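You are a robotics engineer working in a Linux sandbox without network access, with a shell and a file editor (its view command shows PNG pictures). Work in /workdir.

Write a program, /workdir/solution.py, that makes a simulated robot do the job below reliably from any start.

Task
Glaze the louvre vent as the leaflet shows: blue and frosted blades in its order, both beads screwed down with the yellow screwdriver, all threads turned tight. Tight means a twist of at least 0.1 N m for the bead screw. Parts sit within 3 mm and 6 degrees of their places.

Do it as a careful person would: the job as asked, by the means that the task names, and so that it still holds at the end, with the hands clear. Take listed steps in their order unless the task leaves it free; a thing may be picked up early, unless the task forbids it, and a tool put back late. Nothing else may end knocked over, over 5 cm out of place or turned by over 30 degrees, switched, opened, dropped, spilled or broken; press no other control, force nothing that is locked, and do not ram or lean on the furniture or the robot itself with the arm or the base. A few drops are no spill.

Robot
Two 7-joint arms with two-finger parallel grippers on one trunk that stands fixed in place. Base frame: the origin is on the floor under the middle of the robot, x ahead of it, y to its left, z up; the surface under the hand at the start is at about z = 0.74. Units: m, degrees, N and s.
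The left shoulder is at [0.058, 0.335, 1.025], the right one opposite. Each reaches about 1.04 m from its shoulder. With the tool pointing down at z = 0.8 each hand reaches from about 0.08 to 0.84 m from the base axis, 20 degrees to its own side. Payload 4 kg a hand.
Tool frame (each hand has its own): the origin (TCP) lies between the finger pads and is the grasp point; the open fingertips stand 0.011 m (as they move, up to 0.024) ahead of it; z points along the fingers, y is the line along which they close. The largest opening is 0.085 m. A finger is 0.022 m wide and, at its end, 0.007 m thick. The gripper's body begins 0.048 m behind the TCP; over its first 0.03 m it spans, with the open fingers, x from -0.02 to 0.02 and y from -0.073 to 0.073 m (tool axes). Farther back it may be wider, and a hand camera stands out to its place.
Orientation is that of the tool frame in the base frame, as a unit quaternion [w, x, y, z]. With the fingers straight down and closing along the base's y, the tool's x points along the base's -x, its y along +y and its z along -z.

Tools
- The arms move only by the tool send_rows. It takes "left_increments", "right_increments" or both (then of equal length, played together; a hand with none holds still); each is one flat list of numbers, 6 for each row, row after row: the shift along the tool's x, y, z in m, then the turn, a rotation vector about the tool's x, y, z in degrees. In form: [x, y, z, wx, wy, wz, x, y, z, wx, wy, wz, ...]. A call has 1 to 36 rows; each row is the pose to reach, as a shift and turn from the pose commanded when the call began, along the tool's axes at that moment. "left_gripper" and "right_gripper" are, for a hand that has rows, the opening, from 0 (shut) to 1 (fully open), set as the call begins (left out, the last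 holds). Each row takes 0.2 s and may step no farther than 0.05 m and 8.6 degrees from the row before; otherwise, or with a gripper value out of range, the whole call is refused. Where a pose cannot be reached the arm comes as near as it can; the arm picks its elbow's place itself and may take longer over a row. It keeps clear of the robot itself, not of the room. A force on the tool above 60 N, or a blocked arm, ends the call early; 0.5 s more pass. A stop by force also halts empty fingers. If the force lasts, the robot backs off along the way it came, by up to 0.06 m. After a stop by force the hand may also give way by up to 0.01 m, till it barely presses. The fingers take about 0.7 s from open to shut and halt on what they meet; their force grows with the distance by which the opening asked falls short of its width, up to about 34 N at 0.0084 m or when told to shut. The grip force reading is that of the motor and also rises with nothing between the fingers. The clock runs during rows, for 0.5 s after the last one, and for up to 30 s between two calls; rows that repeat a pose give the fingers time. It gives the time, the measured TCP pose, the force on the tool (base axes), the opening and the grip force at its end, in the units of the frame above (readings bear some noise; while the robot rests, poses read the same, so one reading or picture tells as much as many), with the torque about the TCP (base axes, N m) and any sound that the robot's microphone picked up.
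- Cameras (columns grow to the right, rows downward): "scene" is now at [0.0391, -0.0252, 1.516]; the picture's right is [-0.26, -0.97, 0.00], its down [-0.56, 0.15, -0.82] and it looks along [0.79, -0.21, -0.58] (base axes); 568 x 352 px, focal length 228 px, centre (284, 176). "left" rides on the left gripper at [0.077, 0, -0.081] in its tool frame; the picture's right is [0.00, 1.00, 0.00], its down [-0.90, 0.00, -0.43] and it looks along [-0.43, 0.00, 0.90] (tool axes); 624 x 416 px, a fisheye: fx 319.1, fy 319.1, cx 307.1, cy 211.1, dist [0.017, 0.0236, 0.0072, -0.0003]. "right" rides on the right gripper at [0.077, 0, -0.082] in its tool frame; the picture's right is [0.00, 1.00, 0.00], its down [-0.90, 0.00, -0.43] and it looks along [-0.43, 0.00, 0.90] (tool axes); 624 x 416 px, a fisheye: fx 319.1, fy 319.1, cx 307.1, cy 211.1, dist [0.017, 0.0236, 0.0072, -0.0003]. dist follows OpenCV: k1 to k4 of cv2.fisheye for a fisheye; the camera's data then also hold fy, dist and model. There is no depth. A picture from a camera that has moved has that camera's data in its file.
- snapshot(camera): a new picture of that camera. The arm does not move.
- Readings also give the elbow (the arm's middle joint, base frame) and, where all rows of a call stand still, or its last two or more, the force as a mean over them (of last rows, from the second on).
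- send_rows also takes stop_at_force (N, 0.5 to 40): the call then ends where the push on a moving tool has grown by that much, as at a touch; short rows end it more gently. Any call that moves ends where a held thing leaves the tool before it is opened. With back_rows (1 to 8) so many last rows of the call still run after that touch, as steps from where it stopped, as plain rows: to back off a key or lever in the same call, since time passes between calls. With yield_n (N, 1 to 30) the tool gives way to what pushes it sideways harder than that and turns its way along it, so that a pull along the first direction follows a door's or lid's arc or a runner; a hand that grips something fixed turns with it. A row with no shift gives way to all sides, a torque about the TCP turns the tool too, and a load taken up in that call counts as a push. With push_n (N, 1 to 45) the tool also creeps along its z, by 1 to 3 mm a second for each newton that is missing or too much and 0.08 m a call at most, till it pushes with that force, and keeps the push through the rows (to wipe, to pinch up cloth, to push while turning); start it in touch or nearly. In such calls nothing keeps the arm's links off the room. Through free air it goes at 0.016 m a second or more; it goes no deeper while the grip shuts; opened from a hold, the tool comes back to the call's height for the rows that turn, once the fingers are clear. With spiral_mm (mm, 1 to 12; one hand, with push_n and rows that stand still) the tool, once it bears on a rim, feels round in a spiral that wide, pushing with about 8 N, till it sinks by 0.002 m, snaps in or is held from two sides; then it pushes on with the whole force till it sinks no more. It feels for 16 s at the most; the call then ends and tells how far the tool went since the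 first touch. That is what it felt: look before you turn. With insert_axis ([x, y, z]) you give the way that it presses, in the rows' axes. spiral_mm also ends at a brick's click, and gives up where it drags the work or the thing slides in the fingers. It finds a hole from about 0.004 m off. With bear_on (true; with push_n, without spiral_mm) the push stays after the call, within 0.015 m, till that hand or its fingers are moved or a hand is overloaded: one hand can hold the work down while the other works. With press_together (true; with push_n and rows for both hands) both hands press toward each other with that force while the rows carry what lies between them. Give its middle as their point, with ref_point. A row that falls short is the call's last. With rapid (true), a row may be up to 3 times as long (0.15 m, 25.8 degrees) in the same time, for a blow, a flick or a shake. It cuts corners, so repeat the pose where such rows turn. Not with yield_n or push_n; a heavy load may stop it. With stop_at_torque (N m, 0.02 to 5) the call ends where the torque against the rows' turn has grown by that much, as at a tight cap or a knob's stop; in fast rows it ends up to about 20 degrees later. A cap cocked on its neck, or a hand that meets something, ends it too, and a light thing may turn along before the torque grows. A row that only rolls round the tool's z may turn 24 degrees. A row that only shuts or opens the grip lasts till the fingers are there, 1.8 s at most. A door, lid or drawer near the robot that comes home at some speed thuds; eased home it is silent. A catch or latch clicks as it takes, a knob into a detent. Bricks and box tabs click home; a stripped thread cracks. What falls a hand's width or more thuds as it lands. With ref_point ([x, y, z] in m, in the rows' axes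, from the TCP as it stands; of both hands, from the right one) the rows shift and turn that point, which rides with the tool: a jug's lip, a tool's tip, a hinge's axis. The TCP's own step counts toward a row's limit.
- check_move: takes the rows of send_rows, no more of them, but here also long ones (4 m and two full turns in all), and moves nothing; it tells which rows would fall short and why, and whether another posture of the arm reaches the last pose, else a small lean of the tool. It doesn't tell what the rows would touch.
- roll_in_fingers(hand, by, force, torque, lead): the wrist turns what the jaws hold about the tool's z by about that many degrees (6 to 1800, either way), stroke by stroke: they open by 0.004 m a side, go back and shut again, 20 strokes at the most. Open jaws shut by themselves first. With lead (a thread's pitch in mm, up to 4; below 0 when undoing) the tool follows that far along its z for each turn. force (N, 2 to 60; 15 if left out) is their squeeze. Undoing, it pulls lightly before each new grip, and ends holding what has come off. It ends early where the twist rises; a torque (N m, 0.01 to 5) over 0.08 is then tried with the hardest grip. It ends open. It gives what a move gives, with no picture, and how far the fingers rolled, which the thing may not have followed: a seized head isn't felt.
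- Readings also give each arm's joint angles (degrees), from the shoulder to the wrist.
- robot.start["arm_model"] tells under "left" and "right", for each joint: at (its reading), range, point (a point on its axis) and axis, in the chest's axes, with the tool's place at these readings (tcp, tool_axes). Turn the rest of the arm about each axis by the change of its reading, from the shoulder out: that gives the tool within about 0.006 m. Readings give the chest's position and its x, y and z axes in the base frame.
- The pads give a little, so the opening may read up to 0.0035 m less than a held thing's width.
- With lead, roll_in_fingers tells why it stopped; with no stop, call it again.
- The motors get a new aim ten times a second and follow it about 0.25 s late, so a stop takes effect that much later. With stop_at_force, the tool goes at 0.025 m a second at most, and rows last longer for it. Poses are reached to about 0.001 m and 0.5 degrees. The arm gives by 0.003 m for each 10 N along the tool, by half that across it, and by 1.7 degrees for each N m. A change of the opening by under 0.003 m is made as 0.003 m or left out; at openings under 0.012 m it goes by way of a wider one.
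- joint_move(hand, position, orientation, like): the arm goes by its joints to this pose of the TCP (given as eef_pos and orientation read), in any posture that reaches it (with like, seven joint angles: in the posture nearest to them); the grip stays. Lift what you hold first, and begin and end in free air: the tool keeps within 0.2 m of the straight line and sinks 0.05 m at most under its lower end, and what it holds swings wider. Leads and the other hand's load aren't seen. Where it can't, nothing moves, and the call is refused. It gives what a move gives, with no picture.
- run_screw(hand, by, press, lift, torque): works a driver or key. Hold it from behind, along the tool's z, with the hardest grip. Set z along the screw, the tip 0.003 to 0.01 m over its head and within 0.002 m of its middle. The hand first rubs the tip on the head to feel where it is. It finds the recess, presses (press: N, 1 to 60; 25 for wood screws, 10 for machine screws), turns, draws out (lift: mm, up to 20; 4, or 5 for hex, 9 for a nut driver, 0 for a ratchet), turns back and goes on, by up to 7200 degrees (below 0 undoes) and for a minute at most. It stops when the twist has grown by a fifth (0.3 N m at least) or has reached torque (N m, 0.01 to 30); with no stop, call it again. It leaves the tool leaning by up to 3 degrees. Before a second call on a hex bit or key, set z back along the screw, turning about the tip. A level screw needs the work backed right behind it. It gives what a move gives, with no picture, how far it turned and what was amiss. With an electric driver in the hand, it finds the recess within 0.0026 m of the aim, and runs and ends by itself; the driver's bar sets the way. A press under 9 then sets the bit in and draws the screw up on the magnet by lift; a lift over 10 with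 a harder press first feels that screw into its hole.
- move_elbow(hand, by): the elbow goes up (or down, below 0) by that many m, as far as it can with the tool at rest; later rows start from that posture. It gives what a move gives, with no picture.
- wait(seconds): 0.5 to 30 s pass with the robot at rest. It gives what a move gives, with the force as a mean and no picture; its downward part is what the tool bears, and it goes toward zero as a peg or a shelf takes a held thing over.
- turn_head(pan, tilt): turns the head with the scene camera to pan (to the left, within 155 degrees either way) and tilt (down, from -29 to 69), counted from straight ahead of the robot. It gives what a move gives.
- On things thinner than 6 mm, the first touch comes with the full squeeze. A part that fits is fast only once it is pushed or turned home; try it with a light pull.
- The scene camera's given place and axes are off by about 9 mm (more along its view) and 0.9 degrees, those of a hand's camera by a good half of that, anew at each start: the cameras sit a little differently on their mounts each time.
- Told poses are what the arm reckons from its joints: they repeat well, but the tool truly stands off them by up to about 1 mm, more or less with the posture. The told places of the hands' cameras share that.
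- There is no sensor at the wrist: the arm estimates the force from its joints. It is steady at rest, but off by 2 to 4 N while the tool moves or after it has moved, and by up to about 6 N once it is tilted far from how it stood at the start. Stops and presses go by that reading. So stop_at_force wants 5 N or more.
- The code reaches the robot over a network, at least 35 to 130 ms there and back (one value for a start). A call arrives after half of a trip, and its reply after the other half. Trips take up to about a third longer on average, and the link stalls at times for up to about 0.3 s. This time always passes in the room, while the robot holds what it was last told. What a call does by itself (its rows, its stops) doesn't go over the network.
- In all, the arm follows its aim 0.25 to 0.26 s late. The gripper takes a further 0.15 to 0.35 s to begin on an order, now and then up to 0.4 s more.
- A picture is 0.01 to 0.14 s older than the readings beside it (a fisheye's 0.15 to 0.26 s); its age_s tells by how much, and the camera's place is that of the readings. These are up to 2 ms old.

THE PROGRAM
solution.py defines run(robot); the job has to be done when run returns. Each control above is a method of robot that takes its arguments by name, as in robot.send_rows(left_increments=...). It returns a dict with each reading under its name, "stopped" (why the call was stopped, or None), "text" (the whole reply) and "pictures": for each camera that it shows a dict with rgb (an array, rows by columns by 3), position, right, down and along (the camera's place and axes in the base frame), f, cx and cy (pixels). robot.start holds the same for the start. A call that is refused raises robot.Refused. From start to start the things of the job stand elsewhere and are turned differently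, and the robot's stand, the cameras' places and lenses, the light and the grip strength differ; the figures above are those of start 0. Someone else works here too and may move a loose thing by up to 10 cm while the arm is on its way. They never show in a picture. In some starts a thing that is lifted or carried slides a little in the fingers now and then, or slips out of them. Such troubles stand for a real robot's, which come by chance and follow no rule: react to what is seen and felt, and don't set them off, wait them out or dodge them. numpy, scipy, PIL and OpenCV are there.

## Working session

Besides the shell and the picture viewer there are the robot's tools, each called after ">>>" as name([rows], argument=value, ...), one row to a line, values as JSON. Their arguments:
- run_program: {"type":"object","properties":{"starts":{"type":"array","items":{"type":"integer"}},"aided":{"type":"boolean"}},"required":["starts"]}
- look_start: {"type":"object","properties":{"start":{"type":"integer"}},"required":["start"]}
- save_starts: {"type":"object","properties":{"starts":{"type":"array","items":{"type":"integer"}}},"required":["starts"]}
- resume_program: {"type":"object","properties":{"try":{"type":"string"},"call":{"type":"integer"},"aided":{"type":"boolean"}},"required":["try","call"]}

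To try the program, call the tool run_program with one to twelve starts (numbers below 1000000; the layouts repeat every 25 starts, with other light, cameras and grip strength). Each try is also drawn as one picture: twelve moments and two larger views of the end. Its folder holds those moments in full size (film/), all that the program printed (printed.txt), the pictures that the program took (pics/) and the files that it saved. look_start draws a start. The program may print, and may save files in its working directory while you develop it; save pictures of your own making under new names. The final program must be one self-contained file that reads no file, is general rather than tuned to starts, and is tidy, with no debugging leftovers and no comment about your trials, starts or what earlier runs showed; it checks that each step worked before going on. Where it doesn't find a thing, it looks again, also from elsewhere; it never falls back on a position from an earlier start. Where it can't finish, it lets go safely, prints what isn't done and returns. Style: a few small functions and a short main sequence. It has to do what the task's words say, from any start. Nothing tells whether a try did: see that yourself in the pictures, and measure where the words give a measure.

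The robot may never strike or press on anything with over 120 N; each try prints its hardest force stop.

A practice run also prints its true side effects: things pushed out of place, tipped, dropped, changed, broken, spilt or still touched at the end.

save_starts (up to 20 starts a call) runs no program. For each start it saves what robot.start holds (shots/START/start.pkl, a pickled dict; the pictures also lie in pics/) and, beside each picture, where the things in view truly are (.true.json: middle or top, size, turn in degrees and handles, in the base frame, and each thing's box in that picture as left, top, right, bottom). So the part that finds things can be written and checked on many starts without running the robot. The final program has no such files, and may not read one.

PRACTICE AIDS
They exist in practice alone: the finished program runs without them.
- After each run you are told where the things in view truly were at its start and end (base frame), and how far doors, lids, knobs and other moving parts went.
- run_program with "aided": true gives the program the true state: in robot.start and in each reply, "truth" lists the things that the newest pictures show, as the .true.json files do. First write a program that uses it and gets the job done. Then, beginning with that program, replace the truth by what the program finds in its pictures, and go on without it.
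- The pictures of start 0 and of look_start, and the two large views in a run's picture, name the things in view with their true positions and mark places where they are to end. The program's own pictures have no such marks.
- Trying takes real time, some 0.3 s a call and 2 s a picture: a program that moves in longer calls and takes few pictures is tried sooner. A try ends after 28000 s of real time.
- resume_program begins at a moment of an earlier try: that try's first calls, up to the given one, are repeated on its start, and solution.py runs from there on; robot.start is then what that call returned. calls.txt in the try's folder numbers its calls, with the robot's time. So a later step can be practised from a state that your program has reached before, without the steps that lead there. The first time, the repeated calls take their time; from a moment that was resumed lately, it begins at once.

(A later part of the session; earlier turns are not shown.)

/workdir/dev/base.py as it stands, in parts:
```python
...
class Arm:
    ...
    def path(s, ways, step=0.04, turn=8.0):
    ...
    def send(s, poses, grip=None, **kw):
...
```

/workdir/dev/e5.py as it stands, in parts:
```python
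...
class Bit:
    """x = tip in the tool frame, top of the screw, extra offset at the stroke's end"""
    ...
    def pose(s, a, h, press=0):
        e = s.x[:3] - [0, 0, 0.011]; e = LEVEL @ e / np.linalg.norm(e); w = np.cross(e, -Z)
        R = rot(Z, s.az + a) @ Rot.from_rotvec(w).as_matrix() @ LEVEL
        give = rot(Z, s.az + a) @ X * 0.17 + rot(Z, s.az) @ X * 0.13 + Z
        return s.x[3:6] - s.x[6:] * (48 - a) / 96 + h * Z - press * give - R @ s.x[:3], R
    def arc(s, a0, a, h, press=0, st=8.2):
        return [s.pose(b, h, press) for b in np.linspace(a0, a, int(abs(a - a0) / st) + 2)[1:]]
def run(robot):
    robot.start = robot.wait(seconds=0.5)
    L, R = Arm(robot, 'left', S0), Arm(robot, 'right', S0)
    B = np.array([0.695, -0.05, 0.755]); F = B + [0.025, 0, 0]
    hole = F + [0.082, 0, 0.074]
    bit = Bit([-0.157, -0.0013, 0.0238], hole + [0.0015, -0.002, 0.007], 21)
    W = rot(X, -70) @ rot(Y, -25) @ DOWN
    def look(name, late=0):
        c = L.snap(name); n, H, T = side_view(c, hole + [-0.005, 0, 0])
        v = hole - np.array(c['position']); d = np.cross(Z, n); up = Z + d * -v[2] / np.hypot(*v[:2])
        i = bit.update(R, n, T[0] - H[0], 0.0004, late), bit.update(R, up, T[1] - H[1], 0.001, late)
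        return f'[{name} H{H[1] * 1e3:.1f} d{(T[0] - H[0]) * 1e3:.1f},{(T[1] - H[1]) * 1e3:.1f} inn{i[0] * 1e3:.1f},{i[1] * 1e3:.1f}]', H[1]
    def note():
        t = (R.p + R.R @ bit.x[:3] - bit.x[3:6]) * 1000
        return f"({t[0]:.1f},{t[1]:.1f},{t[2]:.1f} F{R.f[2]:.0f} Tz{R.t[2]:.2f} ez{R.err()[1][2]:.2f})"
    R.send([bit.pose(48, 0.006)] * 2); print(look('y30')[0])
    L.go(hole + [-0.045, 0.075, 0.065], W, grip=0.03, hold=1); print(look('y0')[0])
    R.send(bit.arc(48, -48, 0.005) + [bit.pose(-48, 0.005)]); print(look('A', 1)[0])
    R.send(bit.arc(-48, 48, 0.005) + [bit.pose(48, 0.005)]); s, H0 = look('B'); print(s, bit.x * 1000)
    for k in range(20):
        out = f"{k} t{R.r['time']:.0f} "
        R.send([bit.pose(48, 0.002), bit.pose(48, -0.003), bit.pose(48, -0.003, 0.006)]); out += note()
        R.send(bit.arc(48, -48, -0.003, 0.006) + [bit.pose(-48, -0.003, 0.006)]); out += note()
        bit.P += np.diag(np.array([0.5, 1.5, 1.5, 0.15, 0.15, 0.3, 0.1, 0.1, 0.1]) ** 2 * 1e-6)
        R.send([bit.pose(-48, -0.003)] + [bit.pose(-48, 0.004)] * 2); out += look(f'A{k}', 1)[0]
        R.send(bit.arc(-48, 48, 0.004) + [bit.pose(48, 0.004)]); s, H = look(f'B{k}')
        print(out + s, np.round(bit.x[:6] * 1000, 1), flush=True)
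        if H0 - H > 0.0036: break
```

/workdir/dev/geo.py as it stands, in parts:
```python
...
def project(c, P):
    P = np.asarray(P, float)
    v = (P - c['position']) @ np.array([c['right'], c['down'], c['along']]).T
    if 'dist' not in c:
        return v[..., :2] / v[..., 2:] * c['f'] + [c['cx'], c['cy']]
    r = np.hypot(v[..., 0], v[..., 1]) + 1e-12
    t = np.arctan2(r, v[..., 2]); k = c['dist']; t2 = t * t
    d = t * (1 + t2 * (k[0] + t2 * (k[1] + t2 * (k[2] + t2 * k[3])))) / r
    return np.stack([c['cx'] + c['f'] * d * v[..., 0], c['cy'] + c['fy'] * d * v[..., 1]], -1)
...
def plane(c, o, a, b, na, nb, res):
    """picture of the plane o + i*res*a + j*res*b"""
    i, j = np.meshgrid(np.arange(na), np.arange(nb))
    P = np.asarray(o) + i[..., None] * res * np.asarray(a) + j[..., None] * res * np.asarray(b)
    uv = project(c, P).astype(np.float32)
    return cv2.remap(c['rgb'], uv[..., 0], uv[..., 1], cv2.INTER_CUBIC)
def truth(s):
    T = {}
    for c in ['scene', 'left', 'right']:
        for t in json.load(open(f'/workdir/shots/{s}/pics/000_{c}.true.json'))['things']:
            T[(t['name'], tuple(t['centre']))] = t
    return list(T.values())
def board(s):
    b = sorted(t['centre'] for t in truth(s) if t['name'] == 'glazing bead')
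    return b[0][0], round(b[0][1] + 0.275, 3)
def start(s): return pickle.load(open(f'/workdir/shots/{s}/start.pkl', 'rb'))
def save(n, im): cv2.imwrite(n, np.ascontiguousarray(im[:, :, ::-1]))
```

View /workdir/pics/b.png

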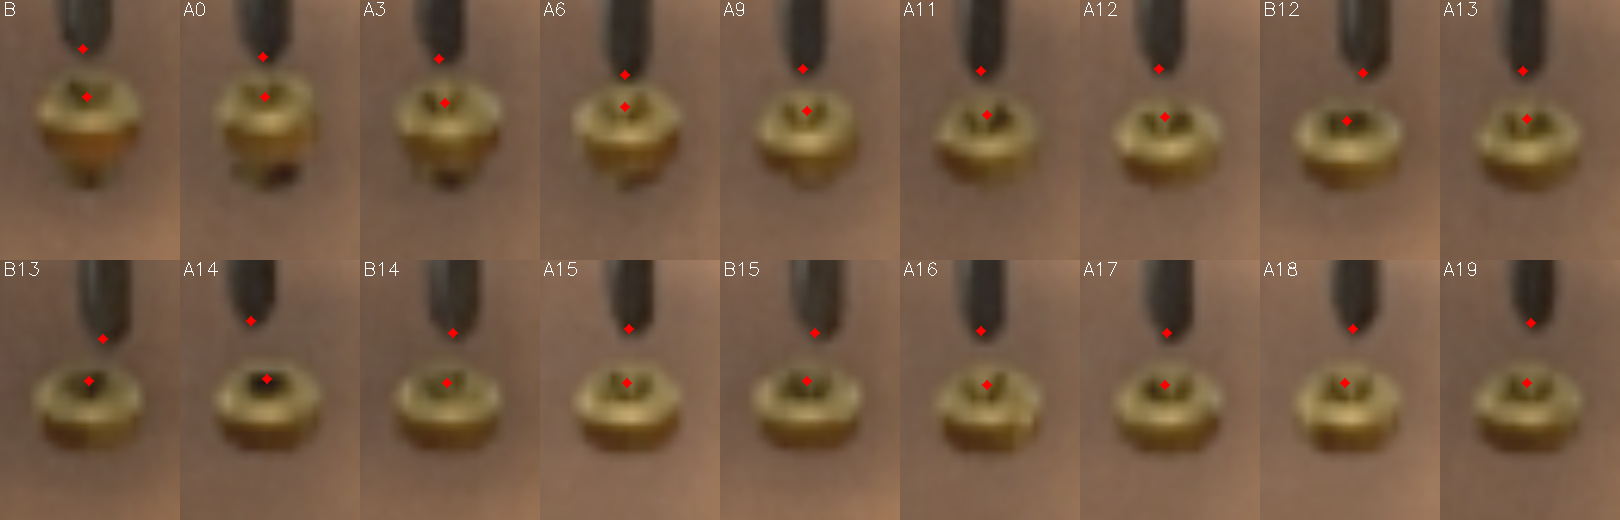

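```bash
cd /workdir; python - <<'E'
s=open('dev/e5.py').read()
s=s.replace("Bit([-0.157, -0.0013, 0.0238], hole + [0.0015, -0.002, 0.007], 21)","Bit([-0.1491, -0.0101, 0.0214], [0.8017, -0.0504, 0.8333], 21); bit.P *= 0.03")
a=s.index("    R.send([bit.pose(48, 0.006)] * 2)")
s=s[:a]+'''    def tr(r):
        t = [t for t in r.get('truth', []) if 'bead screw' in t['name'] and t['centre'][0] > 0.75] if isinstance(r.get('truth'), list) else r.get('truth')
        return t
    print(robot.snapshot(camera='left').keys(), tr(robot.wait(seconds=0.5)))
    for k in range(7):
        pr = 0.006 if k < 5 else 0.012
        R.send([bit.pose(48, 0.002), bit.pose(48, -0.003), bit.pose(48, -0.003, pr)]); print(k, note())
        for a in (48, 24, 0, -24):
            r = R.send(bit.arc(a, a - 24, -0.003, pr)); t = tr(robot.snapshot(camera='left'))
            print('   ', note(), [(x['centre'][2], [x[k] for k in x if 'turn' in k or 'yaw' in k]) for x in t], [(k, r[k]) for k in r if 'sound' in k or 'hear' in k])
        bit.P += np.diag(np.array([1, 1.5, 1.5, 0.15, 0.15, 0.2, 0.1, 0.1, 0.1]) ** 2 * 1e-6)
        R.send([bit.pose(-48, -0.003)] + [bit.pose(-48, 0.004)] * 2); look(f'A{k}', 1)[0]
        R.send(bit.arc(-48, 48, 0.004) + [bit.pose(48, 0.004)]); s, H = look(f'B{k}')
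'''
open('dev/e6.py','w').write(s)
E
cat dev/base.py dev/kin.py dev/s0.py dev/tipv.py dev/e6.py > solution.py; python -c "
import json; print(json.load(open('shots/0/pics/000_right.true.json'))['things'][:12])" | cut -c1-1500
```

```text
[{'name': 'blue blade', 'centre': [0.695, 0.196, 0.79], 'size': [0.005, 0.15, 0.07], 'yaw': -90.0, 'tilt': 0, 'foot_top_z': [0.755, 0.825], 'box': [538, 218, 585, 319]}, {'name': 'frosted blade', 'centre': [0.695, 0.16, 0.79], 'size': [0.005, 0.15, 0.07], 'yaw': -90.0, 'tilt': 0, 'foot_top_z': [0.755, 0.825], 'box': [508, 218, 568, 324]}, {'name': 'frosted blade', 'centre': [0.695, 0.268, 0.79], 'size': [0.005, 0.15, 0.07], 'yaw': -90.0, 'tilt': 0, 'foot_top_z': [0.755, 0.825], 'box': [568, 217, 615, 313]}, {'name': 'blue blade', 'centre': [0.695, 0.232, 0.79], 'size': [0.005, 0.15, 0.07], 'yaw': -90.0, 'tilt': 0, 'foot_top_z': [0.755, 0.825], 'box': [554, 217, 601, 316]}, {'name': 'frosted blade', 'centre': [0.695, 0.34, 0.79], 'size': [0.005, 0.15, 0.07], 'yaw': -90.0, 'tilt': 0, 'foot_top_z': [0.755, 0.825], 'box': [595, 217, 641, 309]}, {'name': 'blue blade', 'centre': [0.695, 0.304, 0.79], 'size': [0.005, 0.15, 0.07], 'yaw': -90.0, 'tilt': 0, 'foot_top_z': [0.755, 0.825], 'box': [583, 217, 628, 311]}, {'name': 'glazing bead', 'centre': [0.695, -0.265, 0.768], 'size': [0.3, 0.028, 0.01], 'yaw': 0.0, 'tilt': 0, 'foot_top_z': [0.763, 0.773], 'box': [243, 164, 279, 343]}, {'name': 'glazing bead', 'centre': [0.695, -0.325, 0.768], 'size': [0.3, 0.028, 0.01], 'yaw': 0.0, 'tilt': 0, 'foot_top_z': [0.763, 0.773], 'box': [195, 165, 243, 340]}, {'name': 'bead screw', 'centre': [0.579, -0.15, 0.764], 'size': [0.011, 0.011, 0.018], 'yaw': -162.0, 'tilt': 0, 'foot_top_z': [0.755, 0.7
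```

>>> resume_program(try="runs/015_start0", call=178, aided=true)

```text
start 0: the program ran to its end; ended at 367 s after 94 calls; force stops 0; side effects: louvre driver is still touched; picture: runs/016_start0/film.png
truly, at the start (base frame, m): blue blade middle [0.695, 0.196, 0.79], turned -90.0 degrees; frosted blade middle [0.695, 0.16, 0.79], turned -90.0 degrees; frosted blade middle [0.695, 0.268, 0.79], turned -90.0 degrees; blue blade middle [0.695, 0.232, 0.79], turned -90.0 degrees; frosted blade middle [0.695, 0.34, 0.79], turned -90.0 degrees; blue blade middle [0.695, 0.304, 0.79], turned -90.0 degrees; glazing bead middle [0.695, -0.265, 0.768], turned 0.0 degrees; glazing bead middle [0.695, -0.325, 0.768], turned 0.0 degrees; bead screw middle [0.579, -0.15, 0.764], turned -162.0 degrees; bead screw middle [0.524, -0.329, 0.749], turned -6.0 degrees; louvre frame middle [0.72, -0.05, 0.79], turned -90.0 degrees; louvre job board middle [0.695, -0.05, 0.755], turned -90.0 degrees; cross screwdriver middle [0.74, -0.41, 0.77], turned 0.0 degrees
truly, at the end (base frame, m): blue blade middle [0.695, 0.196, 0.79], turned -90.0 degrees; frosted blade middle [0.695, 0.16, 0.79], turned -90.0 degrees; frosted blade middle [0.695, 0.268, 0.79], turned -90.0 degrees; blue blade middle [0.695, 0.232, 0.79], turned -90.0 degrees; frosted blade middle [0.695, 0.34, 0.79], turned -90.0 degrees; blue blade middle [0.695, 0.304, 0.79], turned -90.0 degrees; glazing bead middle [0.799, -0.051, 0.835], turned 89.0 degrees; glazing bead middle [0.636, -0.05, 0.825], turned 89.0 degrees; bead screw middle [0.799, -0.051, 0.835], turned 122.0 degrees; cross screwdriver middle [0.801, -0.056, 0.949], turned 44.0 degrees; louvre frame middle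 [0.719, -0.05, 0.796], turned -91.0 degrees; louvre job board middle [0.695, -0.05, 0.755], turned -90.0 degrees; louvre leaflet middle [1.081, -0.314, 0.873], turned -92.0 degrees
dict_keys(['stopped', 'text', 'taken', 'truth', 'pictures']) [{'name': 'bead screw', 'centre': [0.802, -0.051, 0.825], 'size': [0.011, 0.011, 0.018], 'yaw': 157.0, 'tilt': 0, 'foot_top_z': [0.816, 0.834]}]
0 (-0.1,-1.2,-4.6 F6 Tz0.05 ez0.07)
    (2.5,0.3,-4.5 F6 Tz-0.28 ez0.15) [(0.825, [139.0])] []
    (1.8,-0.6,-4.8 F4 Tz-0.04 ez0.24) [(0.825, [116.0])] []
    (1.0,-0.6,-4.7 F4 Tz-0.36 ez0.01) [(0.825, [91.0])] []
    (0.0,-0.9,-4.8 F5 Tz0.18 ez0.00) [(0.825, [67.0])] []
1 (0.6,1.9,-1.8 F6 Tz0.15 ez0.09)
    (2.8,1.1,-2.3 F8 Tz-0.17 ez0.15) [(0.824, [46.0])] []
    (2.1,-0.0,-2.3 F8 Tz-0.36 ez0.31) [(0.824, [24.0])] []
    (1.5,-0.7,-2.1 F6 Tz-0.39 ez-0.15) [(0.824, [-1.0])] []
    (-0.8,-0.1,-4.6 F6 Tz0.00 ez0.06) [(0.824, [-24.0])] []
2 (0.4,-0.7,-4.9 F4 Tz-0.10 ez-0.17)
    (2.3,-0.1,-4.9 F6 Tz-0.13 ez0.04) [(0.824, [-41.0])] []
    (1.5,-1.1,-4.7 F5 Tz-0.39 ez-0.11) [(0.824, [-65.0])] []
    (0.2,-1.7,-4.9 F6 Tz-0.27 ez0.09) [(0.824, [-89.0])] []
    (-0.5,-1.5,-4.8 F6 Tz-0.23 ez-0.18) [(0.824, [-113.0])] []
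3 (1.0,0.3,-4.5 F4 Tz0.19 ez0.10)
    (1.8,0.2,-4.3 F4 Tz-0.20 ez0.14) [(0.824, [-131.0])] []
    (0.9,-0.6,-4.5 F6 Tz-0.21 ez0.16) [(0.824, [-153.0])] []
    (-0.3,-1.1,-4.4 F6 Tz0.10 ez0.58) [(0.824, [-176.0])] []
    (-0.8,0.3,-4.2 F7 Tz0.56 ez1.15) [(0.824, [161.0])] []
4 (-0.1,0.5,-4.5 F6 Tz0.14 ez0.02)
    (-0.3,1.0,-4.5 F8 Tz0.37 ez1.41) [(0.824, [145.0])] []
    (-1.3,1.7,-5.1 F6 Tz0.79 ez1.80) [(0.824, [125.0])] []
    (-1.5,0.1,-5.3 F4 Tz0.04 ez0.56) [(0.824, [124.0])] []
    (-1.8,1.3,-5.9 F4 Tz0.40 ez1.06) [(0.824, [124.0])] []
5 (-0.8,1.0,-5.1 F10 Tz0.21 ez-0.07)
    (-0.9,0.4,-7.0 F10 Tz-0.11 ez0.49) [(0.824, [124.0])] []
    (-2.6,1.3,-8.7 F8 Tz0.01 ez0.80) [(0.824, [124.0])] []
    (-3.8,3.5,-9.9 F6 Tz0.53 ez1.94) [(0.824, [123.0])] []
    (-1.8,1.9,-11.1 F6 Tz0.52 ez0.88) [(0.824, [122.0])] []
6 (1.2,0.8,1.8 F17 Tz-0.13 ez0.36)
    (2.6,0.8,1.5 F17 Tz-0.01 ez0.28) [(0.835, [122.0])] []
    (1.9,0.5,1.1 F15 Tz-0.40 ez-0.06) [(0.835, [122.0])] []
    (1.3,-0.1,0.9 F17 Tz-0.32 ez-0.22) [(0.835, [122.0])] []
    (0.2,0.9,0.7 F15 Tz-0.02 ez-0.09) [(0.835, [122.0])] []
```

```bash
cd /workdir; cat > dev/v4.py <<'E'
import sys; sys.path.insert(0,'/workdir/dev')
from geo import *
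for s in range(25):
    bx,by=board(s); T=truth(s)
    sc=[t for t in T if t['name']=='bead screw']
    lf=[t for t in T if 'leaflet' in t['name']]
    print(s,bx,by,[(round((t['centre'][0]-bx)*1e3),round((t['centre'][1]-by)*1e3),round(t['centre'][2]*1e3),t['tilt'],t['yaw'] if t['tilt'] else '') for t in sc],[(round(t['centre'][0]-bx,2),round(t['centre'][1]-by,2),t['yaw']) for t in lf], sorted({t['name'] for t in T}-{'bead screw','blue blade','frosted blade','glazing bead','louvre frame','louvre job board','cross screwdriver','louvre leaflet'}))
P=pickle.load(open('runs/006_start0/pics.pkl','rb')); print(list(P))
P4=pickle.load(open('runs/004_start0/pics.pkl','rb')); print(list(P4))
ims=[plane(P[k],[0.72+0.13,-0.05+0.18,0.819],[0,-1,0],[-1,0,0],720,520,0.0005) for k in ('a0','a2','a4','a6')]
save('pics/b.png',np.vstack([np.hstack(ims[:2]),np.hstack(ims[2:])]))
E
python dev/v4.py
```

```text
0 0.695 -0.05 [(-116, -100, 764, 0, ''), (-171, -279, 749, 0, '')] [] []
1 0.695 0.05 [(-178, -342, 744, 78, -54.0), (-131, -128, 764, 0, '')] [] []
2 0.695 0.0 [(-13, -417, 764, 0, ''), (-83, -398, 764, 0, '')] [] []
3 0.745 -0.1 [(-136, -145, 764, 0, ''), (-83, -384, 764, 0, '')] [] []
4 0.695 -0.15 [(-35, -399, 764, 0, ''), (-85, -358, 764, 0, '')] [] []
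5 0.695 -0.05 [(-27, -429, 749, 0, ''), (-77, -345, 764, 0, '')] [] []
6 0.745 -0.1 [(-172, -110, 749, 0, ''), (-174, -179, 744, 77, 62.0)] [] []
7 0.695 -0.05 [(-54, -318, 764, 0, '')] [] []
8 0.695 0.05 [(-135, -124, 764, 0, ''), (-111, -163, 764, 0, '')] [] []
9 0.745 -0.05 [(-175, -185, 749, 0, ''), (-146, -357, 764, 0, '')] [] []
10 0.745 -0.05 [(-140, -175, 764, 0, ''), (-56, -323, 764, 0, '')] [] []
11 0.745 0.05 [(-111, -66, 764, 0, ''), (-156, -309, 764, 0, '')] [] []
12 0.695 -0.1 [(-75, -314, 764, 0, ''), (-139, -160, 764, 0, '')] [] []
13 0.695 0.0 [(-16, -410, 764, 0, ''), (-176, -387, 744, 78, 127.0)] [] []
14 0.745 -0.05 [(-47, -315, 764, 0, ''), (-137, -112, 764, 0, '')] [] []
15 0.745 -0.1 [(-174, -199, 749, 0, ''), (-83, -355, 764, 0, '')] [] []
16 0.695 0.0 [(-174, -394, 749, 0, ''), (-142, -428, 749, 0, '')] [] []
17 0.695 0.05 [(-144, -100, 764, 0, ''), (-156, -341, 764, 0, '')] [] []
18 0.745 0.0 [(-160, -380, 764, 0, ''), (-77, -413, 764, 0, '')] [] []
19 0.695 -0.05 [(-111, -172, 764, 0, ''), (-175, -232, 749, 0, '')] [] []
20 0.695 -0.1 [(-150, -95, 764, 0, ''), (-118, -110, 764, 0, '')] [] []
21 0.745 -0.05 [(-144, -143, 764, 0, ''), (-178, -251, 744, 77, -91.0)] [] []
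22 0.695 0.05 [(-161, -31, 764, 0, ''), (-166, -432, 744, 78, 168.0)] [] []
23 0.695 0.0 [(-133, -80, 764, 0, ''), (-149, -348, 764, 0, '')] [] []
24 0.745 -0.05 [(-56, -398, 764, 0, '')] [] []
['a0', 'a1', 'a2', 'a3', 'a4', 'a5', 'a6', 'a7', 'a8', 'a9', 'b0', 'b1', 'b2', 'b3', 'b4', 'leaf', 'g0', 'g1', 'g2', 'r0', 'r1']
['leaf1', 'leaf2', 'frame1', 'frame2', 'frame3', 'beads', 'screw', 'driver', 'block', 'rack']
```

View /workdir/pics/b.png

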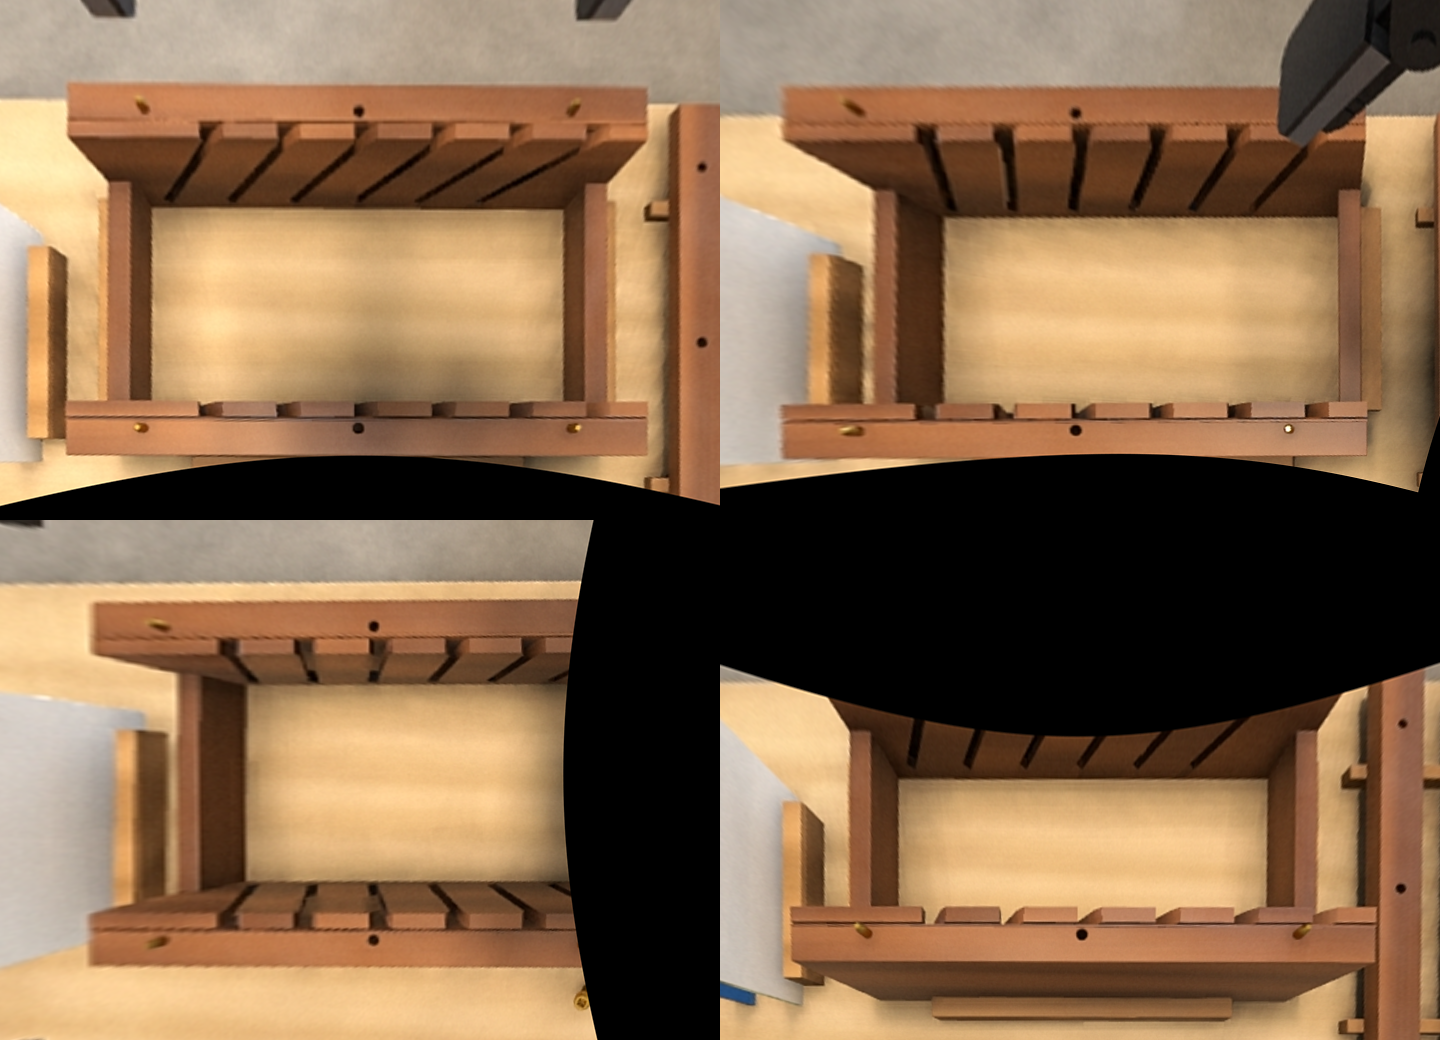

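```bash
cd /workdir; cat > dev/v4.py <<'E'
import sys; sys.path.insert(0,'/workdir/dev')
from geo import *
ims=[]
for s in range(25):
    bx,by=board(s); c=start(s)['pictures']['scene']
    im=plane(c,[bx+0.38,by+0.55,1.05],[0,-1,0],[0,0,-1],300,110,0.004); cv2.putText(im,str(s),(2,12),0,0.4,(255,0,0)); ims.append(im)
A=np.vstack([np.hstack(ims[i:i+5]) for i in range(0,25,5)])
P=pickle.load(open('runs/006_start0/pics.pkl','rb'));P4=pickle.load(open('runs/004_start0/pics.pkl','rb'))
B=np.hstack([P['leaf']['rgb'],P4['leaf1']['rgb'],np.zeros((416,252,3),np.uint8)])
print(P['leaf']['position'],P4['leaf1']['position'])
save('pics/b.png',np.vstack([A,B]))
E
python dev/v4.py
```

```text
[ 0.8051 -0.2196  0.9646] [ 0.5987 -0.1175  1.0519]
```

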